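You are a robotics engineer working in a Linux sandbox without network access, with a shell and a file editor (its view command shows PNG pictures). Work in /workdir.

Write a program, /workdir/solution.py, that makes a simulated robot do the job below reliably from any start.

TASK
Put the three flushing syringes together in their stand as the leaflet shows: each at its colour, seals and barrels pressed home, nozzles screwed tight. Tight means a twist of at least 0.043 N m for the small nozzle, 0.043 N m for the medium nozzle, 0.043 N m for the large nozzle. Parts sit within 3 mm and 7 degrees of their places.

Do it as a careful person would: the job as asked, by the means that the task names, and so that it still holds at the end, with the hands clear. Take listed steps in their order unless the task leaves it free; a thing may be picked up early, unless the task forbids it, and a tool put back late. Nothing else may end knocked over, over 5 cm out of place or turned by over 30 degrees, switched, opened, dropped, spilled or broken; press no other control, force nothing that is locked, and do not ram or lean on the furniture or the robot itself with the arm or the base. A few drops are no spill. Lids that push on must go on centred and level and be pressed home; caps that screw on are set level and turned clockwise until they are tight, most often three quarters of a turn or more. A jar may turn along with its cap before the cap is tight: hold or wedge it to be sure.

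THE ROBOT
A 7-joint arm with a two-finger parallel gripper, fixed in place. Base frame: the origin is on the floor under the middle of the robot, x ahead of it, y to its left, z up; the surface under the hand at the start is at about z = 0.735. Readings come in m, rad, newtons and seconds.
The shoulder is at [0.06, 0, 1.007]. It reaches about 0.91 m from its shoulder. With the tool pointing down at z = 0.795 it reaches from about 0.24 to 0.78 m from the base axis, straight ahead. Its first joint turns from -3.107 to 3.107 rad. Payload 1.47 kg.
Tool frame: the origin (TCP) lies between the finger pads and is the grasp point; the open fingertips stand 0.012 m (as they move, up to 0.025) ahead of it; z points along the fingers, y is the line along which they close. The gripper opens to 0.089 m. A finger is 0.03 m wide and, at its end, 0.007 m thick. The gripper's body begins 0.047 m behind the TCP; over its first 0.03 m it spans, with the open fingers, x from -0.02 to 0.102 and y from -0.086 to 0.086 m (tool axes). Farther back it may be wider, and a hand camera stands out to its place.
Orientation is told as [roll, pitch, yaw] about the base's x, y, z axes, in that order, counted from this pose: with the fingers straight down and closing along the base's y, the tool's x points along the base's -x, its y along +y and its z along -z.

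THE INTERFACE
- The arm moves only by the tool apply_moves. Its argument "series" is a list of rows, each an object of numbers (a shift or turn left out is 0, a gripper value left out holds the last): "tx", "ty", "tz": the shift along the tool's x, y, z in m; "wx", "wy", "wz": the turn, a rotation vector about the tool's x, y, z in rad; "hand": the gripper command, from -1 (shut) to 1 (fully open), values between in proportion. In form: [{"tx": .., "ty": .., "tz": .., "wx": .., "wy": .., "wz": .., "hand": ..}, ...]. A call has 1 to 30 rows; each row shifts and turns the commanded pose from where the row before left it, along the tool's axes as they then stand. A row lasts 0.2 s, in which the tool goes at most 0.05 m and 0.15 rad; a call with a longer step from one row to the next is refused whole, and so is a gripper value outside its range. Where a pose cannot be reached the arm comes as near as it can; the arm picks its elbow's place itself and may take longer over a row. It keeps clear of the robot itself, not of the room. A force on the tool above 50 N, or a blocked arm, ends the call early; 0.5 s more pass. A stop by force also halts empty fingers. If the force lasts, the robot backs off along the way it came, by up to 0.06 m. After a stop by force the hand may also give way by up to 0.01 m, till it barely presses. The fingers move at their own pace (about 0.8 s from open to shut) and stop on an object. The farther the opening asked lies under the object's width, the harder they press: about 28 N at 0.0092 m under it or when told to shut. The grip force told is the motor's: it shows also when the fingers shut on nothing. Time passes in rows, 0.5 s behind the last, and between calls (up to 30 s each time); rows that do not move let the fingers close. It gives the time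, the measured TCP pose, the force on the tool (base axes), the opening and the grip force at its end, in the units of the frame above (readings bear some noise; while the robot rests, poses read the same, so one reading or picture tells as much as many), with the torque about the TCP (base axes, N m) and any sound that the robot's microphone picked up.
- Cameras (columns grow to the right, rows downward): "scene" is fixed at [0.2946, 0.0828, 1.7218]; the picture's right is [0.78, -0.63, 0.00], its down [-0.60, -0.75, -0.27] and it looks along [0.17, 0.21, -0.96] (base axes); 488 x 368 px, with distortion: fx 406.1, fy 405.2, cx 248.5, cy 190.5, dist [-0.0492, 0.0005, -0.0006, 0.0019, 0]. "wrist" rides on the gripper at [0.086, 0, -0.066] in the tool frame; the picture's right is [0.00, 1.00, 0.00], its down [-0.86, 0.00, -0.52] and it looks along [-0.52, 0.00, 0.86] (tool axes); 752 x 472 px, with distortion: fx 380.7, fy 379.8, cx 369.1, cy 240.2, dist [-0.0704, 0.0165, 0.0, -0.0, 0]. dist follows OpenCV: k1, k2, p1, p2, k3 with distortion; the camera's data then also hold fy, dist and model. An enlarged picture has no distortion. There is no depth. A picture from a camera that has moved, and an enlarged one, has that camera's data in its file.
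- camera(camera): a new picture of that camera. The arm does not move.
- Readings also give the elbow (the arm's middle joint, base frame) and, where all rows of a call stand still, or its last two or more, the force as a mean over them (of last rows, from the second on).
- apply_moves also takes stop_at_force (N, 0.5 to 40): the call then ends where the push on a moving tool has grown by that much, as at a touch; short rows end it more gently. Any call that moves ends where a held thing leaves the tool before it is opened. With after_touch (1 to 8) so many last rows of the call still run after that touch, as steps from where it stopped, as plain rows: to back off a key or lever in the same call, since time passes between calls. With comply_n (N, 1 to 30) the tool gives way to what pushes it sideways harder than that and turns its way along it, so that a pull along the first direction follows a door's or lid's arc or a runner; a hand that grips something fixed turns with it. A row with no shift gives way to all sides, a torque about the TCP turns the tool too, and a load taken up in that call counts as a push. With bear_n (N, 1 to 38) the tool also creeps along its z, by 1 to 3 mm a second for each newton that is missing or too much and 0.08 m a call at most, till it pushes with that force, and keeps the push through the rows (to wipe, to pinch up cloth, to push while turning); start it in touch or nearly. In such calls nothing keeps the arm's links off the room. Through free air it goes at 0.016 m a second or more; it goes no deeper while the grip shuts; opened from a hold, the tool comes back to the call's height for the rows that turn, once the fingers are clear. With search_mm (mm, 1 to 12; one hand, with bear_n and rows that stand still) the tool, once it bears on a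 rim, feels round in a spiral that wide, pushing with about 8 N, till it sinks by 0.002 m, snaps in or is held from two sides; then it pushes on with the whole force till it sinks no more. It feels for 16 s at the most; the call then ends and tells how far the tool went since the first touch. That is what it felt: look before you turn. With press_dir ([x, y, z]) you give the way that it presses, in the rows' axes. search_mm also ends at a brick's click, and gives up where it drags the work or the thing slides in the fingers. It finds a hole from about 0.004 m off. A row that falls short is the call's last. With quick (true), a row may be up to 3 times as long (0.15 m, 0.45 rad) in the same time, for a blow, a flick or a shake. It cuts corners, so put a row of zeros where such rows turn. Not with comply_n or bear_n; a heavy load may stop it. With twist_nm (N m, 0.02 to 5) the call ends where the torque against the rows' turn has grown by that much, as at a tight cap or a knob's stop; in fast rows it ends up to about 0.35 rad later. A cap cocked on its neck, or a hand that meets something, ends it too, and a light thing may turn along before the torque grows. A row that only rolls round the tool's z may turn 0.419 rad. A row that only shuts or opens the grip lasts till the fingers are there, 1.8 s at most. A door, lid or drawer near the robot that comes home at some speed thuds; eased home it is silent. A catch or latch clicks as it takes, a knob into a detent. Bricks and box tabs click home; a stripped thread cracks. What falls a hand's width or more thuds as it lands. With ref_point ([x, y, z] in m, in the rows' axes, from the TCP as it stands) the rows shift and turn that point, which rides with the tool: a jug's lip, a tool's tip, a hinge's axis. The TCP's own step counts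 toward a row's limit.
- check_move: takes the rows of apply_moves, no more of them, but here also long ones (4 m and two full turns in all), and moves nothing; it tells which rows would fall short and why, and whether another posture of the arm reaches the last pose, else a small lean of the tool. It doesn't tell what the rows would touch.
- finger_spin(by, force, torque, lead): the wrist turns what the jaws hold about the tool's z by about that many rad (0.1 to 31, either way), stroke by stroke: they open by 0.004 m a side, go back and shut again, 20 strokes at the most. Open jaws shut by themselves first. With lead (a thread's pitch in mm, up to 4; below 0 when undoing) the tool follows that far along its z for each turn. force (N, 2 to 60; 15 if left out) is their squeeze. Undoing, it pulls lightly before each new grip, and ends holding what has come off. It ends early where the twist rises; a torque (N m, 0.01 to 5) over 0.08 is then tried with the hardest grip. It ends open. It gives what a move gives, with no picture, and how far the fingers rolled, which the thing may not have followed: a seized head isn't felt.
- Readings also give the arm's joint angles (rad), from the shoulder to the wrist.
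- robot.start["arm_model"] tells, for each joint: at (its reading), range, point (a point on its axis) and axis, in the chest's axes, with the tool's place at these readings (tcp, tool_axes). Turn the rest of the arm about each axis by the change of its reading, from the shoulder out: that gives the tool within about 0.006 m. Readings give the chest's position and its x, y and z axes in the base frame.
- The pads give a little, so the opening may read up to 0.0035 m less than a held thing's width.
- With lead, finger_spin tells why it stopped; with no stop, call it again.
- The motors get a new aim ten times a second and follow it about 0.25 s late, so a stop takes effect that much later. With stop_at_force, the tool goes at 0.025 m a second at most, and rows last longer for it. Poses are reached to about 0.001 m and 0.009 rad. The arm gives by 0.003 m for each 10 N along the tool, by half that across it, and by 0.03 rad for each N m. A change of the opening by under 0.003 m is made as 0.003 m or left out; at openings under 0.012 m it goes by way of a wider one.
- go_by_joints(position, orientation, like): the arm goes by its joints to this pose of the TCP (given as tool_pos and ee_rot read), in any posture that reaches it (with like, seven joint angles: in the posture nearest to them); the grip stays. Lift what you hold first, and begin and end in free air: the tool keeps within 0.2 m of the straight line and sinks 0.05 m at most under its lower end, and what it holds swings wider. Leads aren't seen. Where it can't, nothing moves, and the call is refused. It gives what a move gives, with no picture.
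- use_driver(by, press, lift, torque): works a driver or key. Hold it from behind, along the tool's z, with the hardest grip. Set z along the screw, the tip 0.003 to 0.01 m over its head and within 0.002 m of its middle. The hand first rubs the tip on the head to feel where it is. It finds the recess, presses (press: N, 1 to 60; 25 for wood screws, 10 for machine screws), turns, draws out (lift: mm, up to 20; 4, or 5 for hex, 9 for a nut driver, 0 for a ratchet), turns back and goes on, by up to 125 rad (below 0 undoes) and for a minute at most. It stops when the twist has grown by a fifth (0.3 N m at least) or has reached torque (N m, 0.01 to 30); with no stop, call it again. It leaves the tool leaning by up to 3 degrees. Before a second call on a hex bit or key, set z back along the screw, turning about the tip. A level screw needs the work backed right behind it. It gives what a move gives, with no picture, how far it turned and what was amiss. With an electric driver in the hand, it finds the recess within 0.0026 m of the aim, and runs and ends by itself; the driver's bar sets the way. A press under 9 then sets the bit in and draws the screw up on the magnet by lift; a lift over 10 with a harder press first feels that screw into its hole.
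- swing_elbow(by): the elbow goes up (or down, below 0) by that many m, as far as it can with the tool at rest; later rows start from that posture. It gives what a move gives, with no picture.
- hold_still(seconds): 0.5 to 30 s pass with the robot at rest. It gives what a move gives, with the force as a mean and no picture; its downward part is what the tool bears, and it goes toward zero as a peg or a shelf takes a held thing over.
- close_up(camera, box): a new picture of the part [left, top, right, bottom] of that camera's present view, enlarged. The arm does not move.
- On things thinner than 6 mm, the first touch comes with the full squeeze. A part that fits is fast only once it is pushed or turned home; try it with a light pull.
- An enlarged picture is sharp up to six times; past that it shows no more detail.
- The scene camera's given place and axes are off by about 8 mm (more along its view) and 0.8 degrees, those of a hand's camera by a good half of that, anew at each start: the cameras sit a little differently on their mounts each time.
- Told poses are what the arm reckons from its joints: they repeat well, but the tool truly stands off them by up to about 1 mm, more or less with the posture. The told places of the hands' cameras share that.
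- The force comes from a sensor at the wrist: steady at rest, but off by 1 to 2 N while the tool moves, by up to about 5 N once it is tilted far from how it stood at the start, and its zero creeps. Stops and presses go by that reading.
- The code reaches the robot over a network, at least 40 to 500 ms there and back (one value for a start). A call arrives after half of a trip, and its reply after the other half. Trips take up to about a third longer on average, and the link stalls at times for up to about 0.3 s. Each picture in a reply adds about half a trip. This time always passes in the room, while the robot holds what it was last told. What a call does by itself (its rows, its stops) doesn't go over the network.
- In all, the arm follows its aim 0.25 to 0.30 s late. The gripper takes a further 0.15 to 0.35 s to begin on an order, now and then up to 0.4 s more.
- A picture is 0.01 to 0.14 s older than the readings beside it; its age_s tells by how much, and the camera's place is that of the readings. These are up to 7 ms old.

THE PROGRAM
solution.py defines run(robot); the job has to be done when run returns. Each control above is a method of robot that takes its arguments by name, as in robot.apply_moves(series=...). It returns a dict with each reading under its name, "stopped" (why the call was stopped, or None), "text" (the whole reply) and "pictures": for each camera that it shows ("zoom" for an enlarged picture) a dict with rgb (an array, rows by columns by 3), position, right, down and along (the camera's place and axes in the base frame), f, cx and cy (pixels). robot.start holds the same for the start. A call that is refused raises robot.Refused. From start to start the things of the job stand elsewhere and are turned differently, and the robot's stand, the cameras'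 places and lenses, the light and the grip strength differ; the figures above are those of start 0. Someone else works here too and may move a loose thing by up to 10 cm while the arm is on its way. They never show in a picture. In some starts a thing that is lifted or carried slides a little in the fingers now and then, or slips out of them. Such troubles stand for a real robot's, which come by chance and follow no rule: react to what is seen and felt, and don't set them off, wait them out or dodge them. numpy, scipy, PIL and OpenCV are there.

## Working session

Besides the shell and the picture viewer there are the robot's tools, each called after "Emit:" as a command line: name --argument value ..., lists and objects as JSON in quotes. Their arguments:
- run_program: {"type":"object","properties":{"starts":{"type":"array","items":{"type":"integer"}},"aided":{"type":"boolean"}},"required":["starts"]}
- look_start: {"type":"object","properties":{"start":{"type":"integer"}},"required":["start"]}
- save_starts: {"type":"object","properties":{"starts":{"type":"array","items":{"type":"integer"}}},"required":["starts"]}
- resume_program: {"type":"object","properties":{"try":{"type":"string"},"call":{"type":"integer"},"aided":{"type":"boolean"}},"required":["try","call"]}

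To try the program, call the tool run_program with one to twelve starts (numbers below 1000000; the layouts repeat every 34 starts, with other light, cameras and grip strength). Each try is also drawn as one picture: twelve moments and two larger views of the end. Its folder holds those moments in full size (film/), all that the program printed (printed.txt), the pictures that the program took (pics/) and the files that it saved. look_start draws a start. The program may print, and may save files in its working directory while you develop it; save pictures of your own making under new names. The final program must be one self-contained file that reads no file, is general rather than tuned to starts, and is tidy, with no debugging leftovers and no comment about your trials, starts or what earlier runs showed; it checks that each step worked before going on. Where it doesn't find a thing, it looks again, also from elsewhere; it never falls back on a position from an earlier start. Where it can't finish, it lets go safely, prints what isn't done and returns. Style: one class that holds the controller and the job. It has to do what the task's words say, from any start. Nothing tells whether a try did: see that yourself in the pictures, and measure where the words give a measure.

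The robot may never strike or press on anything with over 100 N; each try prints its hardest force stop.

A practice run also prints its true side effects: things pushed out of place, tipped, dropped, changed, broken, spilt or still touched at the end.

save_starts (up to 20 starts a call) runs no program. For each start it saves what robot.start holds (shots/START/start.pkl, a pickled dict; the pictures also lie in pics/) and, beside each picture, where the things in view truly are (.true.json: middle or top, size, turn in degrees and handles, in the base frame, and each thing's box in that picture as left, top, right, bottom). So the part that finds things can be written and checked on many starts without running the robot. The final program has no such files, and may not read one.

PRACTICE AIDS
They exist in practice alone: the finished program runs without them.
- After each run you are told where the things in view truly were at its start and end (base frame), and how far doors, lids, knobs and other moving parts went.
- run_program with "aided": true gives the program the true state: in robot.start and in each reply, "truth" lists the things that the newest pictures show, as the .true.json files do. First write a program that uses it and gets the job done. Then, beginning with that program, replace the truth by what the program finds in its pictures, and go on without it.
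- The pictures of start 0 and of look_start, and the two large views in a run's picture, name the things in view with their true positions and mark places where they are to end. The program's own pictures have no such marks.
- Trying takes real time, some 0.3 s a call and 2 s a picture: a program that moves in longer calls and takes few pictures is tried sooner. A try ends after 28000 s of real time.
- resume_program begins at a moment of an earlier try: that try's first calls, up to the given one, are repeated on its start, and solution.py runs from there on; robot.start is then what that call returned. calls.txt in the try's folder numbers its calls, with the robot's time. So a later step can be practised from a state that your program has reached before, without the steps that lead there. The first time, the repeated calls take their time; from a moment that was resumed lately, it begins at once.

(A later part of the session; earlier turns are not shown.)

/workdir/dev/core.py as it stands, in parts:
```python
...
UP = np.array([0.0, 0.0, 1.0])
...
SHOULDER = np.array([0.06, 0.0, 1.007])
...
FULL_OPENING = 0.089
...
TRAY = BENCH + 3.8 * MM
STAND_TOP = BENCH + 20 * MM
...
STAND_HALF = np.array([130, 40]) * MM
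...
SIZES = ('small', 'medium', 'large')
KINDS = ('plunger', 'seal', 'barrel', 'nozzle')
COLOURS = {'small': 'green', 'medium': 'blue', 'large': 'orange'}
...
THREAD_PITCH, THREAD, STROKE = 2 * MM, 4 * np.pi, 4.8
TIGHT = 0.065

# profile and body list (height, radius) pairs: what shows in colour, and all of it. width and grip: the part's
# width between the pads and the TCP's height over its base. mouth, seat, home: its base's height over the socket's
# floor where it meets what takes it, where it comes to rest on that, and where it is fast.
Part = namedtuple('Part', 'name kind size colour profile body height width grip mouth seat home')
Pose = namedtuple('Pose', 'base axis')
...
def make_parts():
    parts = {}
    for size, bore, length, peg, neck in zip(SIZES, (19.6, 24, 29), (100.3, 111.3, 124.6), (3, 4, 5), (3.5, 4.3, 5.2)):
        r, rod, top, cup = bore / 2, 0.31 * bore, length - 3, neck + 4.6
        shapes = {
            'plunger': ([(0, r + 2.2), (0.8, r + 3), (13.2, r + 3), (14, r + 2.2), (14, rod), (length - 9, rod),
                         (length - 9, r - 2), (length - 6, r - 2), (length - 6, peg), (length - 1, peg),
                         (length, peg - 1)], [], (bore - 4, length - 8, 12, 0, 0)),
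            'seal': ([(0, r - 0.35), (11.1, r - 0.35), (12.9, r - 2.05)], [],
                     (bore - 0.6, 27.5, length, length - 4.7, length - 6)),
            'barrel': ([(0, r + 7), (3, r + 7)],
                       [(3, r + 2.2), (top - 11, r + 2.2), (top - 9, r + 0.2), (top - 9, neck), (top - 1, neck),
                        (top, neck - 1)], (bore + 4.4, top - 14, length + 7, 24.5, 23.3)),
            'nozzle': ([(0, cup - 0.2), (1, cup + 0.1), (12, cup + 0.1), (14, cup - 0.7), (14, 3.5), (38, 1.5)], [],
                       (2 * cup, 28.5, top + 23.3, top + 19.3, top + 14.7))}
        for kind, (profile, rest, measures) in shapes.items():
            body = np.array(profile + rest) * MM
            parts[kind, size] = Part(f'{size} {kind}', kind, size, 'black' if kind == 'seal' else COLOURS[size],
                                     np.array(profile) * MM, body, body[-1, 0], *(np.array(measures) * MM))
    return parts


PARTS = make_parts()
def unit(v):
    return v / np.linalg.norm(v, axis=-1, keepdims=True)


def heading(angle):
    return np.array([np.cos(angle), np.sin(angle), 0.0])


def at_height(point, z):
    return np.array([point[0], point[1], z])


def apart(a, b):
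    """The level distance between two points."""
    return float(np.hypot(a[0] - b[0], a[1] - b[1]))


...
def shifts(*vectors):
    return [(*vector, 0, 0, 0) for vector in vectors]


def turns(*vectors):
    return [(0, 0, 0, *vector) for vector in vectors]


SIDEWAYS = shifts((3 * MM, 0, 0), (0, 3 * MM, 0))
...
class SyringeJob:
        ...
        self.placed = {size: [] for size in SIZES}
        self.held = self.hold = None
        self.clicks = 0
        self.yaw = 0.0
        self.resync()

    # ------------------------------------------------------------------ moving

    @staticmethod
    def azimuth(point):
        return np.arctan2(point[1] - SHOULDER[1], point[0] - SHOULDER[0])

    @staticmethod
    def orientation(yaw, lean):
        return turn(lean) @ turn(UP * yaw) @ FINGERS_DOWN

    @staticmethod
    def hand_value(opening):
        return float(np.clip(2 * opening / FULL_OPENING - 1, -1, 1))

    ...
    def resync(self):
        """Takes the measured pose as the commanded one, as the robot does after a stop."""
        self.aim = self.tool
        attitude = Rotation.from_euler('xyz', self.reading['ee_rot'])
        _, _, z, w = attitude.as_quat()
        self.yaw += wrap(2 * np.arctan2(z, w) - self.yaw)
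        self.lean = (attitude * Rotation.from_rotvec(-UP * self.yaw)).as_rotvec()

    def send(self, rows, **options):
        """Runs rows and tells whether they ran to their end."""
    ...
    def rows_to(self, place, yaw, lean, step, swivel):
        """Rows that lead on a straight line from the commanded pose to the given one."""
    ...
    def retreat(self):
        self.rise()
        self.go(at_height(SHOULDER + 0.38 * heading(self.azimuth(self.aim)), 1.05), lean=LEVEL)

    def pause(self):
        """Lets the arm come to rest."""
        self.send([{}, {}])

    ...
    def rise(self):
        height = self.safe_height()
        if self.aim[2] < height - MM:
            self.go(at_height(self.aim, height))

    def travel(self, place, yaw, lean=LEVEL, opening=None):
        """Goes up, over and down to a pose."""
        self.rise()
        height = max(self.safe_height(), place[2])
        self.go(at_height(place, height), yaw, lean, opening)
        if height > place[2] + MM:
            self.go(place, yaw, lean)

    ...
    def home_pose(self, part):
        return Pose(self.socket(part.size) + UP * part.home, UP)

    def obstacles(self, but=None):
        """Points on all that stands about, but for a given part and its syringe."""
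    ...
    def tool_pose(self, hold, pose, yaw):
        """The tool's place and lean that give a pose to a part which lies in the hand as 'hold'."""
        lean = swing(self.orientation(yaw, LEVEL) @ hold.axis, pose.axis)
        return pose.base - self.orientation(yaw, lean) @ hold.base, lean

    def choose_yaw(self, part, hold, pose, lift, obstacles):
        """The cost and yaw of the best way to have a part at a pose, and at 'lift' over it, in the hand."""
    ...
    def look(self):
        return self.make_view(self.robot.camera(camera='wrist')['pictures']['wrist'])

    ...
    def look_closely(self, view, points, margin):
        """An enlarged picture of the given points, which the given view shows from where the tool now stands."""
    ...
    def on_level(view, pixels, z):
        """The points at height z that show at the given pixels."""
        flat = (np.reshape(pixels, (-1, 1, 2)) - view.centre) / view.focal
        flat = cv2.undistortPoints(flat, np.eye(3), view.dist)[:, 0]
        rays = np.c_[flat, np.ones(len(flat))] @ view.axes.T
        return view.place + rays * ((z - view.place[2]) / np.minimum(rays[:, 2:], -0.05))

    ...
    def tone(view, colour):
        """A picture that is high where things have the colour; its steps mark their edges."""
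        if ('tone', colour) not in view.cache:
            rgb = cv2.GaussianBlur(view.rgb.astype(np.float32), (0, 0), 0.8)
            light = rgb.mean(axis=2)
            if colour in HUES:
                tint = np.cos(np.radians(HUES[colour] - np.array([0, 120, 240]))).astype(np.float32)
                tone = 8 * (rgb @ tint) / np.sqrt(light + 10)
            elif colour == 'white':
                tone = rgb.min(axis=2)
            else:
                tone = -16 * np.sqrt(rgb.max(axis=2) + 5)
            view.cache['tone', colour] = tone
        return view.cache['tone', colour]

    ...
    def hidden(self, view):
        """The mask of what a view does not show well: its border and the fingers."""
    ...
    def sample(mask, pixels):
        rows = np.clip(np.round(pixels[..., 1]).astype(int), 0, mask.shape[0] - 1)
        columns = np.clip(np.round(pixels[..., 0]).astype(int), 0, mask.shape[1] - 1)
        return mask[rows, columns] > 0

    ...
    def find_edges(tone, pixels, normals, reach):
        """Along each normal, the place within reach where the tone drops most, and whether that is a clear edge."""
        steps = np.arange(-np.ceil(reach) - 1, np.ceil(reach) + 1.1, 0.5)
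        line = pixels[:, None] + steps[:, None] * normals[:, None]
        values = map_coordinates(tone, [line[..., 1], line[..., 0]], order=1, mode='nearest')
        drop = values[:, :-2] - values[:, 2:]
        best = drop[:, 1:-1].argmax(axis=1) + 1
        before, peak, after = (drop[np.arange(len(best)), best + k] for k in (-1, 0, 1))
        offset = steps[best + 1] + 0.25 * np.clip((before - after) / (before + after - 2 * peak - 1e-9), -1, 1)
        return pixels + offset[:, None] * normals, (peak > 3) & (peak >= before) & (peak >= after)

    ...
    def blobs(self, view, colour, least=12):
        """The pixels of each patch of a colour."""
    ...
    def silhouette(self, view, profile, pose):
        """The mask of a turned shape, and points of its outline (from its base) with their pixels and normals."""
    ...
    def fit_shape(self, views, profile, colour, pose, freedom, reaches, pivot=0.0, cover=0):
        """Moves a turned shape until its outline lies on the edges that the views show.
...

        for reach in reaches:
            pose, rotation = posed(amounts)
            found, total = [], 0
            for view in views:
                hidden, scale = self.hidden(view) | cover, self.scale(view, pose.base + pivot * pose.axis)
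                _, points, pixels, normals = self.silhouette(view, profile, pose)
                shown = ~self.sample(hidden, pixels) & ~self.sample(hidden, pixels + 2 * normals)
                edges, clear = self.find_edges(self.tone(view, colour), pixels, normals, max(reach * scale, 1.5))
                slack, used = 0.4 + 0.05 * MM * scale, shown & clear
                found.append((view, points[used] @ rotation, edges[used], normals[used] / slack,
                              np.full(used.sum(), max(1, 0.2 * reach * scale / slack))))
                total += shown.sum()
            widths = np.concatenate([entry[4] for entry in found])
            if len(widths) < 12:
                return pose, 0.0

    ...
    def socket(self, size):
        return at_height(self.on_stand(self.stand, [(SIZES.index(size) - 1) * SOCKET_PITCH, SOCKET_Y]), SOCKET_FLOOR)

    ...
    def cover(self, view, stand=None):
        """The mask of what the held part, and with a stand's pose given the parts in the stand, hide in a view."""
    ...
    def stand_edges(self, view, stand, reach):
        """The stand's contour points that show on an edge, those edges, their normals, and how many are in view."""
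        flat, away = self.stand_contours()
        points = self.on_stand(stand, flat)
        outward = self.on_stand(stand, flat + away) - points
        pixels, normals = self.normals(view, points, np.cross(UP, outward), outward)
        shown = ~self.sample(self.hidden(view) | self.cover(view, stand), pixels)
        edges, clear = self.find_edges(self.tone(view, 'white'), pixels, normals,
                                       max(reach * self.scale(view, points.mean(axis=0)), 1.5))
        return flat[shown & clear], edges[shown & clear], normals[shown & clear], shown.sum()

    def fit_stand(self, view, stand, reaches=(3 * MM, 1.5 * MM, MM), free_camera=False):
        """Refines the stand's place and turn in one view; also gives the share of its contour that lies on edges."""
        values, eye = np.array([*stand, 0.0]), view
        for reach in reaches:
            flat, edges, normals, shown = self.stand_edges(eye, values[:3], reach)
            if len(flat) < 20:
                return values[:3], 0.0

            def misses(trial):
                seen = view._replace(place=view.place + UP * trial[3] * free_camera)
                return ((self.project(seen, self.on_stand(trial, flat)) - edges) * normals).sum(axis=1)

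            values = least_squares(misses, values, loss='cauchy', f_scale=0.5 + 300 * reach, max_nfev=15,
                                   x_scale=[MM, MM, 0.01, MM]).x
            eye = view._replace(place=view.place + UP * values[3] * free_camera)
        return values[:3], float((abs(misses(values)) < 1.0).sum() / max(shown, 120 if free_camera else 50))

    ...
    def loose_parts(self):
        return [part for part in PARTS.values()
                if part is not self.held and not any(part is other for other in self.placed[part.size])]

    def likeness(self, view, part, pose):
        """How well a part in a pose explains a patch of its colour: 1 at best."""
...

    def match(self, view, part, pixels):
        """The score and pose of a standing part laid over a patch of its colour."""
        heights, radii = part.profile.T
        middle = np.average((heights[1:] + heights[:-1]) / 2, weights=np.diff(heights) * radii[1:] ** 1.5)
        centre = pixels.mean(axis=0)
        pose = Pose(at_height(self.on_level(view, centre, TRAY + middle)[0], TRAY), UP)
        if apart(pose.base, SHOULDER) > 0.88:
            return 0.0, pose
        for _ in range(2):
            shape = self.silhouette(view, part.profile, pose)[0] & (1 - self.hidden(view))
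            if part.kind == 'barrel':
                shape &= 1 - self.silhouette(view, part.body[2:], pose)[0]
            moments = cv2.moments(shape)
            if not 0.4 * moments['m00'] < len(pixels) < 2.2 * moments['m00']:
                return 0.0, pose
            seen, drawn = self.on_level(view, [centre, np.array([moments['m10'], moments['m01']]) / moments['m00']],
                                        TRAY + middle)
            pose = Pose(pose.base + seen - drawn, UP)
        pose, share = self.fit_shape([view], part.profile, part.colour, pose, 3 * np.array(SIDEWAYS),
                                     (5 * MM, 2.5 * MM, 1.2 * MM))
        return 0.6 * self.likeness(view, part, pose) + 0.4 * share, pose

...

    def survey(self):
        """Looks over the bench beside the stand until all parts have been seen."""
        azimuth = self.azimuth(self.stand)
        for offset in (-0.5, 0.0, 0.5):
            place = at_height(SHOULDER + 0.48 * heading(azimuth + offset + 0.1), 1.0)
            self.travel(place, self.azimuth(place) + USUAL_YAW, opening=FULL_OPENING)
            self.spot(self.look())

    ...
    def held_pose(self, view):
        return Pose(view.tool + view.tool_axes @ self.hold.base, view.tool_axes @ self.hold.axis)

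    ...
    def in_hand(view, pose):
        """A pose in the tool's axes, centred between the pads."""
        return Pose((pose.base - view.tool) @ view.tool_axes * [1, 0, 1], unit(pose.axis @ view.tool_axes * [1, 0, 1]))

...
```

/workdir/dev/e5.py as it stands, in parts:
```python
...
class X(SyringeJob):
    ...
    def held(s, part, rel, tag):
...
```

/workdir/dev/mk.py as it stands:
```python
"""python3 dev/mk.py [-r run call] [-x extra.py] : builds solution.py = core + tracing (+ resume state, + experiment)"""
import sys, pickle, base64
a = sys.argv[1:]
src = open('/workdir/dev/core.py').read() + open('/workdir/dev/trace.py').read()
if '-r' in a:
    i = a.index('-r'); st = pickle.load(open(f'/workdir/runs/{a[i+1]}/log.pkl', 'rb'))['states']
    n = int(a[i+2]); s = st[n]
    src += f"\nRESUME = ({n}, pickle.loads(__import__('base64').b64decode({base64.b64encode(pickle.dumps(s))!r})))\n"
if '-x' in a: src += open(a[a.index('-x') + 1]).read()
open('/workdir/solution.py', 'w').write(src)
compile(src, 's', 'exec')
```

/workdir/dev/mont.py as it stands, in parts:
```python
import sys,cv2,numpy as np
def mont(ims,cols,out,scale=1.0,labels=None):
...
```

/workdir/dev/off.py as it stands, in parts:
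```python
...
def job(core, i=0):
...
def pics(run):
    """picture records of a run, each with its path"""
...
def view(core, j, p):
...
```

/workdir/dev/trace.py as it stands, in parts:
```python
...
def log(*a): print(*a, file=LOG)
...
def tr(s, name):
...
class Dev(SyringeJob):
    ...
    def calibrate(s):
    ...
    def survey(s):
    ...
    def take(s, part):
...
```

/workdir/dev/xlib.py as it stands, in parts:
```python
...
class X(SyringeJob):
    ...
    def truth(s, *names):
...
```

```bash
cd /workdir/dev && cp core.py core_v1.py && python3 - <<'EOF'
import re
s = open('core.py').read()
s = s.replace("""        shown = ~self.sample(self.hidden(view) | self.cover(view, stand), pixels)
        edges, clear = self.find_edges(self.tone(view, 'white'), pixels, normals,""",
"""        over_side = (abs(flat) > STAND_HALF - MM).any(axis=1) & (((view.place - points) * outward).sum(axis=1) > 0)
        shown = ~self.sample(self.hidden(view) | self.cover(view, stand), pixels) & ~over_side
        edges, clear = self.find_edges(self.tone(view, 'white'), pixels, normals,""")
open('core.py', 'w').write(s)
EOF
cat > t_tg.py <<'EOF'
import off, numpy as np, sys, glob, os, importlib
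np.set_printoptions(precision=1, suppress=True, linewidth=200)
runs = [os.path.basename(r) for r in sorted(glob.glob('/workdir/runs/02[23]*')) if not r.endswith('start6')]
for name in sys.argv[1:]:
    core = importlib.import_module(name); from core import KINDS
    MM = 1e-3; res = {k: [] for k in KINDS}
    for run in runs:
        j = off.job(core); L = off.pics(run); cal = None; seen = set(); row = []
        for p in L:
            if cal is None and p['stand'] is not None: cal = p['stand'].copy()
            if p['tag'].startswith('seat') and p['cam'] == 'wrist' and p['tag'] not in seen:
                seen.add(p['tag']); v = off.view(core, j, p); j.stand = cal; part = j.held
                st, sh = j.fit_stand(v, cal); s0 = j.socket(part.size); j.stand = st; d = (j.socket(part.size) - s0)[:2] * 1000
                f = np.zeros(2); q = 1
                if part.kind != 'plunger':
                    j.stand = cal
                    below = core.PARTS['barrel' if part.kind == 'nozzle' else 'plunger', part.size]
                    pose, q = j.fit_shape([v], below.profile[2 if below.kind == 'plunger' else 0:], below.colour, j.home_pose(below), core.SIDEWAYS, (2 * MM, MM, 0.7 * MM), cover=j.cover(v))
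                    f = (pose.base - s0)[:2] * 1000
                res[part.kind].append((np.linalg.norm(d), sh, np.linalg.norm(f), q, np.linalg.norm(f - d)))
    for k in KINDS:
        a = np.array(res[k]); print(name, k, len(a), 'stand-cal mean %.2f max %.2f share min %.2f | part-cal mean %.2f max %.2f q min %.2f | part-stand mean %.2f max %.2f' % (a[:, 0].mean(), a[:, 0].max(), a[:, 1].min(), a[:, 2].mean(), a[:, 2].max(), a[:, 3].min(), a[:, 4].mean(), a[:, 4].max()))
EOF
time python3 t_tg.py core_v1 core
```

```text
core_v1 plunger 30 stand-cal mean 0.31 max 0.62 share min 0.84 | part-cal mean 0.00 max 0.00 q min 1.00 | part-stand mean 0.31 max 0.62
core_v1 seal 30 stand-cal mean 0.34 max 1.66 share min 0.79 | part-cal mean 0.81 max 1.94 q min 0.58 | part-stand mean 0.77 max 1.95
core_v1 barrel 30 stand-cal mean 0.33 max 0.82 share min 0.79 | part-cal mean 0.42 max 1.04 q min 0.49 | part-stand mean 0.41 max 0.90
core_v1 nozzle 30 stand-cal mean 0.36 max 1.92 share min 0.78 | part-cal mean 0.80 max 1.60 q min 0.63 | part-stand mean 0.88 max 2.68
core plunger 30 stand-cal mean 0.32 max 0.62 share min 0.84 | part-cal mean 0.00 max 0.00 q min 1.00 | part-stand mean 0.32 max 0.62
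core seal 30 stand-cal mean 0.28 max 0.99 share min 0.78 | part-cal mean 0.81 max 1.94 q min 0.58 | part-stand mean 0.77 max 1.52
core barrel 30 stand-cal mean 0.34 max 0.65 share min 0.64 | part-cal mean 0.42 max 1.04 q min 0.49 | part-stand mean 0.42 max 0.77
core nozzle 30 stand-cal mean 0.31 max 0.99 share min 0.44 | part-cal mean 0.80 max 1.60 q min 0.63 | part-stand mean 0.74 max 2.00
real	0m24.610s
user	0m24.091s
sys	0m0.559s
```

```bash
cd /workdir/dev && sed -i 's/max(shown, 120 if free_camera else 50)/max(shown, 120 if free_camera else 35)/' core.py && cat > t_hold.py <<'EOF'
import off, numpy as np, sys, glob, os, core
from core import *
np.set_printoptions(precision=1, suppress=True, linewidth=200)
runs = [os.path.basename(r) for r in sorted(glob.glob('/workdir/runs/02[23]*'))]
def meas(j, v, sx, sz, st):
    part, pose, axes = j.held, j.held_pose(v), v.tool_axes
    fr = shifts(axes[:, 0] * sx * MM, axes[:, 2] * sz * MM) + turns(axes[:, 1] * st)
    r, q = j.fit_shape([v], part.profile, part.colour, pose, fr, (5 * MM, 3 * MM, 1.5 * MM, 0.7 * MM), pivot=part.grip - 0.017)
    h = j.in_hand(v, r); d = (h.base - j.hold.base) * 1000
    return np.array([d[0], d[2], np.degrees(np.arcsin(h.axis[0]) - np.arcsin(j.hold.axis[0])), q])
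for sx, sz, st in ((2, 3, 0.03), (0.1, 5, 0.03), (0.01, 5, 0.0001)):
    res = {k: [] for k in KINDS}
    for run in runs:
        j = off.job(core); L = off.pics(run); ref = {}; seen = set()
        for p in L:
            if p['cam'] == 'zoom' and p['tag'].split()[0] in ('lifted', 'seat') and p['tag'] not in seen and p['held']:
                seen.add(p['tag']); v = off.view(core, j, p); m = meas(j, v, sx, sz, st)
                if p['tag'].startswith('lifted'): ref[p['held']] = m
                elif run == '023_start6' and p['held'] == 'medium plunger': print('   slid:', ref[p['held']], m)
                else: res[j.held.kind].append(np.r_[ref[p['held']], m, (m - ref[p['held']])[:3]])
    print('freedom', sx, sz, st)
    for k in KINDS:
        a = np.array(res[k]); print('  %-8s' % k, 'seat mean', a[:, 4:7].mean(0), 'sd', a[:, 4:7].std(0), 'max', abs(a[:, 4:7]).max(0), 'qmin %.2f %.2f' % (a[:, 3].min(), a[:, 7].min()), '| diff sd', a[:, 8:].std(0), 'max', abs(a[:, 8:]).max(0))
EOF
time python3 t_hold.py
```

```text
   slid: [-0.9  1.8 -1.2  0.9] [-2.5  5.2 -0.2  0.8]
freedom 2 3 0.03
  plunger  seat mean [-0.1  0.8 -0.6] sd [0.6 1.2 0.7] max [1.9 3.5 1.5] qmin 0.20 0.28 | diff sd [0.6 1.4 1. ] max [2.4 6.  3.3]
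  seal     seat mean [-1.2  1.   1.6] sd [1.  0.9 0.8] max [3.9 2.5 3.2] qmin 0.59 0.59 | diff sd [0.1 0.4 0.1] max [0.6 1.7 0.3]
  barrel   seat mean [-0.1  0.7 -0.1] sd [0.8 2.  0.7] max [2.2 5.6 2.3] qmin 0.29 0.30 | diff sd [0.4 0.9 0.3] max [1.3 3.6 1.2]
  nozzle   seat mean [ 0.1 -0.2  0.5] sd [0.8 1.2 1.2] max [1.8 2.5 2.7] qmin 0.16 0.17 | diff sd [0.6 0.8 0.8] max [2.4 2.8 2.9]
   slid: [-0.2 -0.1  0.1  0.8] [-1.7  3.1  1.1  0.8]
freedom 0.1 5 0.03
  plunger  seat mean [ 0.2  0.1 -0.1] sd [0.4 0.4 0.2] max [1.3 1.4 0.7] qmin 0.18 0.28 | diff sd [0.6 1.2 0.4] max [2.3 4.1 1.7]
  seal     seat mean [ 0.  -0.  -0.3] sd [0.2 0.6 1.2] max [0.6 2.2 3.7] qmin 0.28 0.29 | diff sd [0.  0.5 0.2] max [0.1 2.1 0.8]
  barrel   seat mean [ 0.   0.3 -0. ] sd [1.  2.2 0.7] max [2.7 5.8 1.9] qmin 0.31 0.28 | diff sd [0.9 2.2 0.6] max [ 4.7 11.7  3. ]
  nozzle   seat mean [-0.   0.   0.2] sd [0.1 0.4 0.6] max [0.3 0.9 1.4] qmin 0.17 0.16 | diff sd [0.2 0.2 1. ] max [0.8 0.6 4.1]
   slid: [-0.  -0.1  0.   0.8] [-0.   3.3  0.   0.5]
freedom 0.01 5 0.0001
  plunger  seat mean [ 0.   0.1 -0. ] sd [0.  0.4 0. ] max [0.  1.5 0. ] qmin 0.18 0.24 | diff sd [0.  0.1 0. ] max [0.  0.4 0. ]
  seal     seat mean [-0.  0. -0.] sd [0.  0.6 0. ] max [0.  1.4 0. ] qmin 0.32 0.35 | diff sd [0.  0.5 0. ] max [0.  1.9 0. ]
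  barrel   seat mean [ 0.   0.4 -0. ] sd [0.  0.7 0. ] max [0.  2.3 0. ] qmin 0.09 0.12 | diff sd [0.  0.2 0. ] max [0.  0.6 0. ]
  nozzle   seat mean [-0.   0.1  0. ] sd [0.  0.4 0. ] max [0. 1. 0.] qmin 0.18 0.19 | diff sd [0.  0.1 0. ] max [0.  0.4 0. ]
real	0m38.550s
user	0m37.168s
sys	0m1.119s
```

```bash
cd /workdir && cat > dev/x4.py <<'EOF'

def drop(s, part, rng):
    s.take(part); s.rise()
    floor = s.socket(part.size)
    _, yaw = s.choose_yaw(part, s.hold, Pose(floor + UP * part.seat, UP), 0.03, s.obstacles(part))
    place, lean = s.tool_pose(s.hold, Pose(floor + UP * (part.mouth + 0.02), UP), yaw)
    rows = s.rows_to(at_height(place, s.aim[2]), yaw, lean, 0.04, 0.14)[:30]
    k = int(rng.integers(0, max(1, len(rows) - 4))); rows[k]['hand'] = 1; s.held = None
    s.send(rows[:k + 5]); s.resync(); heard = s.reading.get('heard')
    for i in range(3):
        r = s.robot.hold_still(seconds=1.5); s.robot.camera(camera='scene'); s.look()
        log('DROP', part.name, k, len(rows), heard, r.get('heard'), tr(s, part.name), s.robot.truth[part.name].get('size'), s.robot.truth[part.name].get('foot_top_z'))
def shoot(s, part):
    t = s.robot.truth[part.name]; c = np.array(t['centre'])
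    if c[2] < 0.7 or apart(c, SHOULDER) > 0.8: return
    s.robot.tag = 'lying ' + part.name
    for off in (-0.5, -1.8):
        s.travel(at_height(c, 0.92), s.azimuth(c) + off, opening=FULL_OPENING); s.pause(); v = s.look()
        s.look_closely(v, [c], part.height / 2 + 0.025)
def main(s):
    s.calibrate(); s.survey()
    rng = np.random.default_rng(int(s.stand[0] * 1e5))
    parts = [PARTS[k, SIZES[rng.integers(3)]] for k in KINDS]
    for p in parts:
        try: drop(s, p, rng); shoot(s, p)
        except Setback as e: log('DROP failed', p.name, e)
    s.retreat()
EOF
python3 dev/mk.py -x dev/x4.py
```

```text
(no output)
```

Emit:
run_program --starts '[1,2,3,4,5,7]' --aided true

```text
start 1: the program ran to its end; ended at 213 s after 150 calls; force stops 0; side effects: none; picture: runs/024_start1/film.png
truly, at the start (base frame, m): syringe stand middle [0.479, 0.263, 0.745], turned 114.0 degrees; small plunger middle [0.212, 0.446, 0.789], turned -22.0 degrees; medium plunger middle [0.184, 0.376, 0.795], turned -22.0 degrees; large plunger middle [0.24, 0.515, 0.801], turned -22.0 degrees; small seal middle [0.314, 0.486, 0.745], turned -22.0 degrees; small barrel middle [0.642, 0.007, 0.788], turned -40.0 degrees; small nozzle middle [0.63, 0.114, 0.758], turned -40.0 degrees; medium seal middle [0.286, 0.416, 0.745], turned -22.0 degrees; medium barrel middle [0.738, 0.122, 0.793], turned -40.0 degrees; medium nozzle middle [0.582, 0.057, 0.758], turned -40.0 degrees; large seal middle [0.258, 0.346, 0.745], turned -22.0 degrees; large barrel middle [0.69, 0.064, 0.8], turned -40.0 degrees; large nozzle middle [0.678, 0.172, 0.758], turned -40.0 degrees; barrel tray middle [0.661, 0.089, 0.739], turned -40.0 degrees
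truly, at the end (base frame, m): syringe stand middle [0.479, 0.263, 0.745], turned 114.0 degrees; small plunger middle [0.212, 0.446, 0.789], turned -22.0 degrees; medium plunger middle [0.184, 0.376, 0.795], turned -22.0 degrees; small barrel middle [0.688, 0.119, 0.753], turned 169.0 degrees; small nozzle middle [0.627, 0.117, 0.758], turned -38.0 degrees; medium barrel middle [0.738, 0.122, 0.793], turned -40.0 degrees; medium nozzle middle [0.553, 0.296, 0.744], turned 58.0 degrees; large seal middle [0.258, 0.346, 0.745], turned -22.0 degrees; large barrel middle [0.69, 0.064, 0.8], turned -40.0 degrees; large nozzle middle [0.678, 0.172, 0.758], turned -40.0 degrees; plunger tray middle [0.249, 0.431, 0.739], turned -22.0 degrees; barrel tray middle [0.661, 0.089, 0.739], turned -40.0 degrees

start 2: the program ran to its end; ended at 277 s after 181 calls; force stops 0; side effects: none; picture: runs/024_start2/film.png
truly, at the start (base frame, m): syringe stand middle [0.493, 0.375, 0.745], turned -170.0 degrees; small plunger middle [0.31, 0.578, 0.789], turned -47.0 degrees; medium plunger middle [0.256, 0.527, 0.795], turned -47.0 degrees; large plunger middle [0.365, 0.63, 0.801], turned -47.0 degrees; small seal middle [0.42, 0.572, 0.745], turned -47.0 degrees; small barrel middle [0.65, 0.164, 0.788], turned -50.0 degrees; small nozzle middle [0.659, 0.272, 0.758], turned -50.0 degrees; medium seal middle [0.365, 0.52, 0.745], turned -47.0 degrees; medium barrel middle [0.766, 0.259, 0.793], turned -50.0 degrees; medium nozzle middle [0.601, 0.224, 0.758], turned -50.0 degrees; large seal middle [0.31, 0.469, 0.745], turned -47.0 degrees; large barrel middle [0.708, 0.212, 0.8], turned -50.0 degrees; large nozzle middle [0.716, 0.32, 0.758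], turned -50.0 degrees; plunger tray middle [0.338, 0.549, 0.739], turned -47.0 degrees
truly, at the end (base frame, m): syringe stand middle [0.493, 0.375, 0.745], turned -170.0 degrees; small plunger middle [0.402, 0.587, 0.75], turned -33.0 degrees; medium plunger middle [0.256, 0.527, 0.795], turned -47.0 degrees; large plunger middle [0.365, 0.63, 0.801], turned -47.0 degrees; small seal middle [0.42, 0.572, 0.745], turned -47.0 degrees; small barrel middle [0.577, 0.329, 0.749], turned 110.0 degrees; small nozzle middle [0.659, 0.272, 0.758], turned -50.0 degrees; medium seal middle [0.365, 0.52, 0.745], turned -47.0 degrees; medium barrel middle [0.766, 0.259, 0.793], turned -50.0 degrees; medium nozzle middle [0.569, 0.299, 0.751], turned -136.0 degrees; large seal middle [0.31, 0.469, 0.745], turned -47.0 degrees; large barrel middle [0.708, 0.212, 0.8], turned -50.0 degrees; large nozzle middle [0.716, 0.32, 0.758], turned -50.0 degrees; barrel tray middle [0.684, 0.241, 0.739], turned -50.0 degrees

start 3: the program ran to its end; ended at 174 s after 166 calls; force stops 0; side effects: syr barrel on the floor; picture: runs/024_start3/film.png
truly, at the start (base frame, m): syringe stand middle [0.436, 0.372, 0.745], turned -104.0 degrees; small plunger middle [0.232, 0.544, 0.789], turned -52.0 degrees; medium plunger middle [0.173, 0.498, 0.795], turned -52.0 degrees; large plunger middle [0.291, 0.59, 0.801], turned -52.0 degrees; small seal middle [0.341, 0.527, 0.745], turned -52.0 degrees; small barrel middle [0.597, 0.095, 0.788], turned -38.0 degrees; small nozzle middle [0.581, 0.203, 0.758], turned -38.0 degrees; medium seal middle [0.282, 0.481, 0.745], turned -52.0 degrees; medium barrel middle [0.689, 0.214, 0.793], turned -38.0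 degrees; medium nozzle middle [0.535, 0.143, 0.758], turned -38.0 degrees; large seal middle [0.222, 0.435, 0.745], turned -52.0 degrees; large barrel middle [0.643, 0.155, 0.8], turned -38.0 degrees; large nozzle middle [0.627, 0.262, 0.758], turned -38.0 degrees; plunger tray middle [0.257, 0.513, 0.739], turned -52.0 degrees
truly, at the end (base frame, m): syringe stand middle [0.436, 0.372, 0.745], turned -104.0 degrees; large plunger middle [0.291, 0.59, 0.801], turned -52.0 degrees; small barrel middle [0.597, 0.095, 0.788], turned -38.0 degrees; small nozzle middle [0.582, 0.203, 0.758], turned -37.0 degrees; medium barrel middle [0.689, 0.214, 0.793], turned -38.0 degrees; medium nozzle middle [0.576, 0.448, 0.744], turned -86.0 degrees; large barrel middle [0.467, 0.157, 0.019], turned -52.0 degrees; large nozzle middle [0.627, 0.262, 0.758], turned -38.0 degrees; barrel tray middle [0.613, 0.178, 0.739], turned -38.0 degrees; plunger tray middle [0.257, 0.513, 0.739], turned -52.0 degrees

start 4: the program ran to its end; ended at 310 s after 184 calls; force stops 0; side effects: none; picture: runs/024_start4/film.png
truly, at the start (base frame, m): syringe stand middle [0.449, 0.391, 0.745], turned 47.0 degrees; small plunger middle [0.284, 0.563, 0.789], turned -56.0 degrees; medium plunger middle [0.222, 0.521, 0.795], turned -56.0 degrees; large plunger middle [0.346, 0.605, 0.801], turned -56.0 degrees; small seal middle [0.391, 0.539, 0.745], turned -56.0 degrees; small barrel middle [0.57, 0.115, 0.788], turned -62.0 degrees; small nozzle middle [0.6, 0.219, 0.758], turned -62.0 degrees; medium seal middle [0.329, 0.497, 0.745], turned -56.0 degrees; medium barrel middle [0.703, 0.185, 0.793], turned -62.0 degrees; medium nozzle middle [0.534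, 0.184, 0.758], turned -62.0 degrees; large seal middle [0.267, 0.455, 0.745], turned -56.0 degrees; large barrel middle [0.637, 0.15, 0.8], turned -62.0 degrees; large nozzle middle [0.667, 0.254, 0.758], turned -62.0 degrees; barrel tray middle [0.619, 0.184, 0.739], turned -62.0 degrees
truly, at the end (base frame, m): syringe stand middle [0.449, 0.391, 0.745], turned 47.0 degrees; small plunger middle [0.358, 0.388, 0.756], turned -74.0 degrees; medium plunger middle [0.222, 0.521, 0.795], turned -56.0 degrees; large plunger middle [0.346, 0.605, 0.801], turned -56.0 degrees; small seal middle [0.391, 0.539, 0.745], turned -56.0 degrees; small barrel middle [0.57, 0.115, 0.788], turned -62.0 degrees; small nozzle middle [0.574, 0.223, 0.747], turned -152.0 degrees; medium seal middle [0.329, 0.497, 0.745], turned -56.0 degrees; medium barrel middle [0.665, 0.22, 0.793], turned -60.0 degrees; medium nozzle middle [0.534, 0.184, 0.758], turned -62.0 degrees; large seal middle [0.267, 0.455, 0.745], turned -56.0 degrees; large barrel middle [0.637, 0.15, 0.8], turned -62.0 degrees; large nozzle middle [0.667, 0.254, 0.758], turned -62.0 degrees; barrel tray middle [0.619, 0.184, 0.739], turned -62.0 degrees

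start 5: the program ran to its end; ended at 215 s after 177 calls; force stops 0; side effects: none; picture: runs/024_start5/film.png
truly, at the start (base frame, m): syringe stand middle [0.545, 0.378, 0.745], turned -107.0 degrees; small plunger middle [0.332, 0.544, 0.789], turned -41.0 degrees; medium plunger middle [0.282, 0.488, 0.795], turned -41.0 degrees; large plunger middle [0.381, 0.6, 0.801], turned -41.0 degrees; small seal middle [0.441, 0.547, 0.745], turned -41.0 degrees; small barrel middle [0.694, 0.081, 0.788], turned -30.0 degrees; small nozzle middle [0.664, 0.185, 0.758], turned -30.0 degrees; medium seal middle [0.392, 0.491, 0.745], turned -41.0 degrees; medium barrel middle [0.769, 0.211, 0.793], turned -30.0 degrees; medium nozzle middle [0.627, 0.119, 0.758], turned -30.0 degrees; large seal middle [0.342, 0.435, 0.745], turned -41.0 degrees; large barrel middle [0.732, 0.146, 0.8], turned -30.0 degrees; large nozzle middle [0.701, 0.25, 0.758], turned -30.0 degrees; barrel tray middle [0.699, 0.165, 0.739], turned -30.0 degrees
truly, at the end (base frame, m): syringe stand middle [0.545, 0.378, 0.745], turned -107.0 degrees; small plunger middle [0.332, 0.544, 0.789], turned -41.0 degrees; medium plunger middle [0.426, 0.454, 0.75], turned -101.0 degrees; large plunger middle [0.381, 0.6, 0.801], turned -41.0 degrees; small seal middle [0.441, 0.547, 0.745], turned -41.0 degrees; small barrel middle [0.653, 0.215, 0.788], turned -13.0 degrees; small nozzle middle [0.664, 0.185, 0.758], turned -30.0 degrees; medium seal middle [0.392, 0.491, 0.745], turned -41.0 degrees; medium barrel middle [0.769, 0.211, 0.793], turned -30.0 degrees; medium nozzle middle [0.627, 0.119, 0.758], turned -30.0 degrees; large seal middle [0.409, 0.405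, 0.741], turned -48.0 degrees; large barrel middle [0.732, 0.146, 0.8], turned -30.0 degrees; large nozzle middle [0.701, 0.25, 0.758], turned -30.0 degrees

start 7: the program ran to its end; ended at 301 s after 185 calls; force stops 0; side effects: none; picture: runs/024_start7/film.png
truly, at the start (base frame, m): syringe stand middle [0.421, 0.274, 0.745], turned 142.0 degrees; small plunger middle [0.212, 0.498, 0.789], turned -52.0 degrees; medium plunger middle [0.153, 0.452, 0.795], turned -52.0 degrees; large plunger middle [0.271, 0.545, 0.801], turned -52.0 degrees; small seal middle [0.321, 0.482, 0.745], turned -52.0 degrees; small barrel middle [0.662, 0.037, 0.788], turned -46.0 degrees; small nozzle middle [0.661, 0.145, 0.758], turned -46.0 degrees; medium seal middle [0.262, 0.435, 0.745], turned -52.0 degrees; medium barrel middle [0.769, 0.141, 0.793], turned -46.0 degrees; medium nozzle middle [0.607, 0.093, 0.758], turned -46.0 degrees; large seal middle [0.203, 0.389, 0.745], turned -52.0 degrees; large barrel middle [0.715, 0.089, 0.8], turned -46.0 degrees; large nozzle middle [0.715, 0.197, 0.758], turned -46.0 degrees; barrel tray middle [0.689, 0.116, 0.739], turned -46.0 degrees
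truly, at the end (base frame, m): syringe stand middle [0.421, 0.274, 0.745], turned 142.0 degrees; small plunger middle [0.369, 0.325, 0.766], turned -145.0 degrees; small barrel middle [0.661, 0.037, 0.788], turned -46.0 degrees; small nozzle middle [0.661, 0.145, 0.758], turned -46.0 degrees; medium barrel middle [0.639, 0.301, 0.752], turned 1.0 degrees; medium nozzle middle [0.607, 0.093, 0.758], turned -46.0 degrees; large barrel middle [0.715, 0.089, 0.8], turned -46.0 degrees; large nozzle middle [0.495, 0.286, 0.751], turned -27.0 degrees; plunger tray middle [0.237, 0.467, 0.739], turned -52.0 degrees
```

```bash
cd /workdir && for d in runs/024*; do echo $d; grep DROP $d/trace.txt | sed 's/array//g' | awk '{k=$2" "$3; if (k!=last) {print; last=k; n=1} else if (++n==3) print}' | cut -c6-190; done
```

```text
runs/024_start1
large plunger 2 7 thud None (([363., 508., 752.]), 95, -14.0, '') [0.035, 0.035, 0.125] [0.727, 0.778]
large plunger 2 7 thud None (([363., 508., 752.]), 95, -14.0, '') [0.035, 0.035, 0.125] [0.727, 0.778]
failed small seal the hand met something on its way to the small seal
small barrel 0 6 thud None (([688., 119., 753.]), 93, 169.0, '') [0.033, 0.033, 0.097] [0.732, 0.774]
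small barrel 0 6 thud None (([688., 119., 753.]), 93, 169.0, '') [0.033, 0.033, 0.097] [0.732, 0.774]
medium nozzle 1 6 thud None (([553., 296., 744.]), 90, 58.0, '') [0.018, 0.018, 0.038] [0.733, 0.755]
medium nozzle 1 6 thud None (([553., 296., 744.]), 90, 58.0, '') [0.018, 0.018, 0.038] [0.733, 0.755]
runs/024_start2
small plunger 0 9 thud None (([402., 587., 750.]), 94, -33.0, '') [0.026, 0.026, 0.1] [0.729, 0.77]
small plunger 0 9 thud None (([402., 587., 750.]), 94, -33.0, '') [0.026, 0.026, 0.1] [0.729, 0.77]
failed small seal the small seal is nowhere to be seen
small barrel 1 6 thud None (([590., 298., 749.]), 93, -58.0, '') [0.033, 0.033, 0.097] [0.723, 0.774]
small barrel 1 6 thud None (([590., 298., 749.]), 93, -58.0, '') [0.033, 0.033, 0.097] [0.723, 0.774]
medium nozzle 0 5 thud None (([569., 299., 751.]), 64, -136.0, '') [0.018, 0.018, 0.038] [0.732, 0.77]
medium nozzle 0 5 thud None (([569., 299., 751.]), 64, -136.0, '') [0.018, 0.018, 0.038] [0.732, 0.77]
runs/024_start3
medium plunger 1 8 thud None (([260., 459., 795.]), 0, -67.0, '') [0.03, 0.03, 0.111] [0.739, 0.85]
medium plunger 1 8 thud None (([260., 459., 795.]), 0, -67.0, '') [0.03, 0.03, 0.111] [0.739, 0.85]
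medium seal 4 26 thud None (([340., 434., 742.]), 180, 117.0, '') [0.023, 0.023, 0.013] [0.735, 0.748]
medium seal 4 26 thud None (([340., 434., 742.]), 180, 117.0, '') [0.023, 0.023, 0.013] [0.735, 0.748]
large barrel 1 7 thud, thud thud, thud (([467., 157.,  19.]), 93, -52.0, '') [0.042, 0.042, 0.122] [-0.01, 0.048]
large barrel 1 7 thud, thud None (([467., 157.,  19.]), 93, -52.0, '') [0.042, 0.042, 0.122] [-0.01, 0.048]
medium nozzle 2 7 thud None (([576., 448., 744.]), 90, -86.0, '') [0.018, 0.018, 0.038] [0.734, 0.754]
medium nozzle 2 7 thud None (([576., 448., 744.]), 90, -86.0, '') [0.018, 0.018, 0.038] [0.734, 0.754]
runs/024_start4
small plunger 2 7 thud None (([358., 388., 756.]), 80, -74.0, '') [0.026, 0.026, 0.1] [0.735, 0.778]
small plunger 2 7 thud None (([358., 388., 756.]), 80, -74.0, '') [0.026, 0.026, 0.1] [0.735, 0.778]
failed small seal the small seal is nowhere to be seen
medium barrel 0 9 None None (([665., 220., 793.]), 0, -60.0, '') [0.037, 0.037, 0.108] [0.739, 0.847]
medium barrel 0 9 None None (([665., 220., 793.]), 0, -60.0, '') [0.037, 0.037, 0.108] [0.739, 0.847]
small nozzle 1 7 thud None (([574., 223., 747.]), 90, -152.0, '') [0.016, 0.016, 0.038] [0.736, 0.758]
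small nozzle 1 7 thud None (([574., 223., 747.]), 90, -152.0, '') [0.016, 0.016, 0.038] [0.736, 0.758]
runs/024_start5
medium plunger 1 8 thud None (([426., 454., 750.]), 96, -101.0, '') [0.03, 0.03, 0.111] [0.723, 0.776]
medium plunger 1 8 thud None (([426., 454., 750.]), 96, -101.0, '') [0.03, 0.03, 0.111] [0.723, 0.776]
large seal 1 6 thud None (([409., 405., 741.]), 0, -48.0, '') [0.028, 0.028, 0.013] [0.735, 0.748]
large seal 1 6 thud None (([409., 405., 741.]), 0, -48.0, '') [0.028, 0.028, 0.013] [0.735, 0.748]
small barrel 2 10 thud None (([653., 215., 788.]), 0, -13.0, '') [0.033, 0.033, 0.097] [0.739, 0.836]
small barrel 2 10 thud None (([653., 215., 788.]), 0, -13.0, '') [0.033, 0.033, 0.097] [0.739, 0.836]
failed small nozzle the small nozzle is nowhere to be seen
runs/024_start7
small plunger 2 10 thud None (([369., 325., 766.]), 94, -145.0, '') [0.026, 0.026, 0.1] [0.745, 0.786]
small plunger 2 10 thud None (([369., 325., 766.]), 94, -145.0, '') [0.026, 0.026, 0.1] [0.745, 0.786]
failed small seal the small seal is nowhere to be seen
medium barrel 2 10 thud None (([639., 301., 752.]), 93, 1.0, '') [0.037, 0.037, 0.108] [0.722, 0.781]
medium barrel 2 10 thud None (([639., 301., 752.]), 93, 1.0, '') [0.037, 0.037, 0.108] [0.722, 0.781]
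large nozzle 5 10 thud None (([495., 286., 751.]), 69, -27.0, '') [0.019, 0.019, 0.038] [0.731, 0.77]
large nozzle 5 10 thud None (([495., 286., 751.]), 69, -27.0, '') [0.019, 0.019, 0.038] [0.731, 0.77]
```

```bash
cd /workdir/dev && cat > t_ly.py <<'EOF'
import off, glob, os, cv2, numpy as np, sys
from mont import mont
ims = []; labs = []
for r in sorted(glob.glob('/workdir/runs/024*')):
    run = os.path.basename(r); seen = set()
    for p in off.pics(run):
        if p['cam'] == 'zoom' and p['tag'].startswith('lying') and p['tag'] not in seen:
            seen.add(p['tag']); im = cv2.imread(p['path']); k = 320 / max(im.shape[:2]); ims.append(cv2.resize(im, None, fx=k, fy=k, interpolation=cv2.INTER_AREA)); labs.append(run[-1] + p['tag'][5:])
mont(ims, 6, '/tmp/m.png', 1.0, labs)
EOF
python3 t_ly.py
```

```text
(no output)
```

View /tmp/m.png

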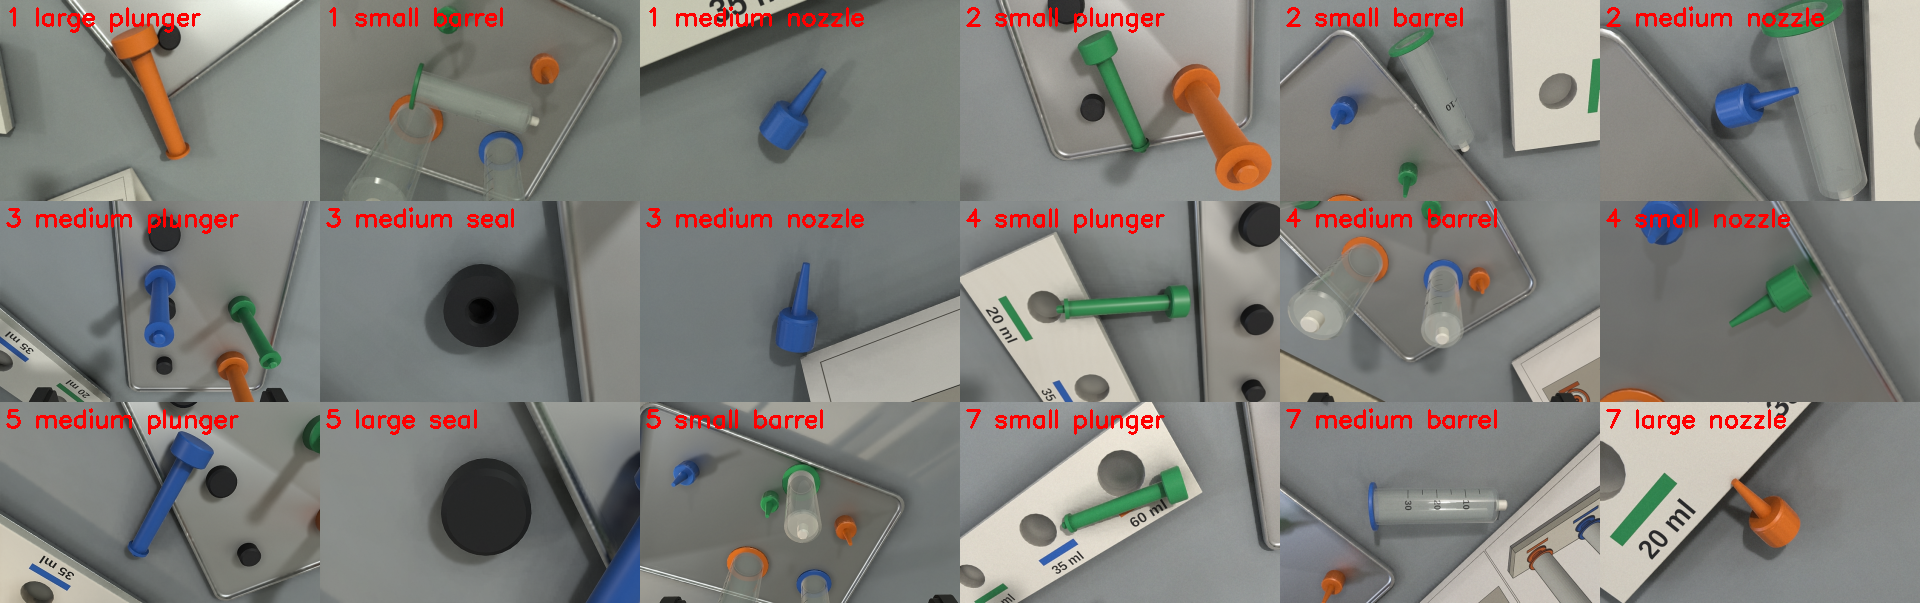

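```bash
cd /workdir/dev && python3 - <<'EOF'
s = open('core.py').read()
def rep(a, b, n=1):
    global s
    assert s.count(a) == n, (s.count(a), a)
    s = s.replace(a, b)
def between(a, b, new):
    global s
    i, k = s.index(a), s.index(b)
    s = s[:i] + new + s[k:]

rep("""TIGHT = 0.065
""", """TIGHT = 0.065
UPRIGHT = np.cos(np.radians(12))
SCOOP = np.radians(55)
""")
rep("""Part = namedtuple('Part', 'name kind size colour profile body height width grip mouth seat home')""",
    """Part = namedtuple('Part', 'name kind size colour profile body height middle width grip mouth seat home')""")
rep("""            body = np.array(profile + rest) * MM
            parts[kind, size] = Part(f'{size} {kind}', kind, size, 'black' if kind == 'seal' else COLOURS[size],
                                     np.array(profile) * MM, body, body[-1, 0], *(np.array(measures) * MM))
""", """            profile, body = np.array(profile) * MM, np.array(profile + rest) * MM
            heights, radii = profile.T
            middle = np.average((heights[1:] + heights[:-1]) / 2, weights=np.diff(heights) * radii[1:] ** 1.5)
            parts[kind, size] = Part(f'{size} {kind}', kind, size, 'black' if kind == 'seal' else COLOURS[size],
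                                     profile, body, body[-1, 0], middle, *(np.array(measures) * MM))
""")
rep("""            elif colour == 'white':
                tone = rgb.min(axis=2)
""", """            elif colour in ('white', 'clear'):
                tone = rgb.min(axis=2)
""")
rep("""    @staticmethod
    def find_edges(tone, pixels, normals, reach):
        \"\"\"Along each normal, the place within reach where the tone drops most, and whether that is a clear edge.\"\"\"
""", """    def find_edges(self, view, colour, pixels, normals, reach):
        \"\"\"Along each normal, the place within reach where the colour ends, and whether that is a sharp edge.\"\"\"
""")
rep("""        values = map_coordinates(tone, [line[..., 1], line[..., 0]], order=1, mode='nearest')
        drop = values[:, :-2] - values[:, 2:]
""", """        values = map_coordinates(self.tone(view, colour), [line[..., 1], line[..., 0]], order=1, mode='nearest')
        drop = values[:, :-2] - values[:, 2:]
        if colour == 'clear':
            drop = 1.5 * abs(drop)
""")
rep("self.find_edges(self.tone(view, colour), pixels,", "self.find_edges(view, colour, pixels,")
rep("self.find_edges(self.tone(view, 'white'), pixels,", "self.find_edges(view, 'white', pixels,")

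between("    def match(self, view, part, pixels):", "    def survey(self):", '''    def rate(self, view, part, pose, freedom):
        """The score and pose of a part that is fitted to a view from a first guess."""
        pose, share = self.fit_shape([view], part.profile, part.colour, pose, freedom, (5 * MM, 2.5 * MM, 1.2 * MM),
                                     part.middle)
        return 0.6 * self.likeness(view, part, pose) + 0.4 * share, pose

    def lay_over(self, view, part, pixels, axis):
        """The pose with a given axis in which a part shows where a patch does, and how far the two overlap."""
        lift = part.middle if axis[2] else 0.9 * part.profile[:, 1].max()
        centre = pixels.mean(axis=0)
        level = self.ground(self.on_level(view, centre, STAND_TOP + lift)[0]) + lift
        pose = Pose(self.on_level(view, centre, level)[0] - part.middle * axis, axis)
        if apart(pose.base, SHOULDER) > 0.88:
            return 0.0, pose
        for _ in range(2):
            shape = self.silhouette(view, part.profile, pose)[0] & (1 - self.hidden(view))
            if part.kind == 'barrel':
                shape &= 1 - self.silhouette(view, part.body[2:], pose)[0]
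            moments = cv2.moments(shape)
            if not 0.4 * moments['m00'] < len(pixels) < 2.2 * moments['m00']:
                return 0.0, pose
            seen, drawn = self.on_level(view, [centre, np.array([moments['m10'], moments['m01']]) / moments['m00']],
                                        level)
            pose = Pose(pose.base + seen - drawn, axis)
        common = self.sample(shape, pixels).sum()
        return common / (len(pixels) + moments['m00'] - common), pose

    def matches(self, view, part, pixels, fallen):
        """Scores and poses of a part laid over a patch of its colour: standing, and if asked also lying."""
        overlap, pose = self.lay_over(view, part, pixels, UP)
        if overlap:
            yield self.rate(view, part, pose, 3 * np.array(SIDEWAYS))
        if fallen:
            longest = np.linalg.eigh(np.cov(self.on_level(view, pixels, TRAY)[:, :2].T))[1][:, 1]
            guesses = [self.lay_over(view, part, pixels, heading(np.arctan2(*longest[::-1]) + angle))
                       for angle in np.arange(8) * np.pi / 4]
            for overlap, pose in sorted(guesses, key=first_item)[-2:]:
                if overlap > 0.3:
                    score, pose = self.rate(view, part, pose, self.loosely(pose, MM))
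                    yield score - 0.05, pose

    @staticmethod
    def loosely(pose, rise):
        """The freedom of a part that lies anyhow."""
        across = unit(np.cross(pose.axis, UP + 1e-3 * heading(0)))
        return 3 * np.array(SIDEWAYS + shifts(UP * rise) + turns(0.06 * across, 0.1 * np.cross(across, pose.axis)))

    def spot(self, view, fallen=False):
        """Notes the loose parts that a view shows, if asked also fallen ones, and gives their poses by name."""
        found = {part.name: [] for part in self.loose_parts()}
        for part in self.loose_parts():
            for pixels in self.blobs(view, part.colour, 25):
                score, pose = max(self.matches(view, part, pixels, fallen), key=first_item, default=(0, None))
                found[part.name].append((score, pose))
            if fallen and len(self.placed[part.size]) == KINDS.index(part.kind):
                seated = Pose(self.socket(part.size) + UP * part.seat, UP)
                found[part.name].append(self.rate(view, part, seated, 0.2 * np.array(SIDEWAYS + shifts(UP * 0.02))))
        seen = {}
        return found

''')
open('core_new.py', 'w').write(s)
EOF
grep -n "def blobs" -A 9 core.py
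```

```text
503:    def blobs(self, view, colour, least=12):
504-        """The pixels of each patch of a colour."""
505-        mask = self.colour_mask(view, colour) & (1 - self.hidden(view))
506-        count, labels, stats, _ = cv2.connectedComponentsWithStats(mask)
507-        for label in range(1, count):
508-            left, top, width, height, area = stats[label]
509-            if area >= least:
510-                yield np.argwhere(labels[top:top + height, left:left + width] == label)[:, ::-1] + [left, top]
511-
512-    # ------------------------------------------------------------------ turned shapes
```

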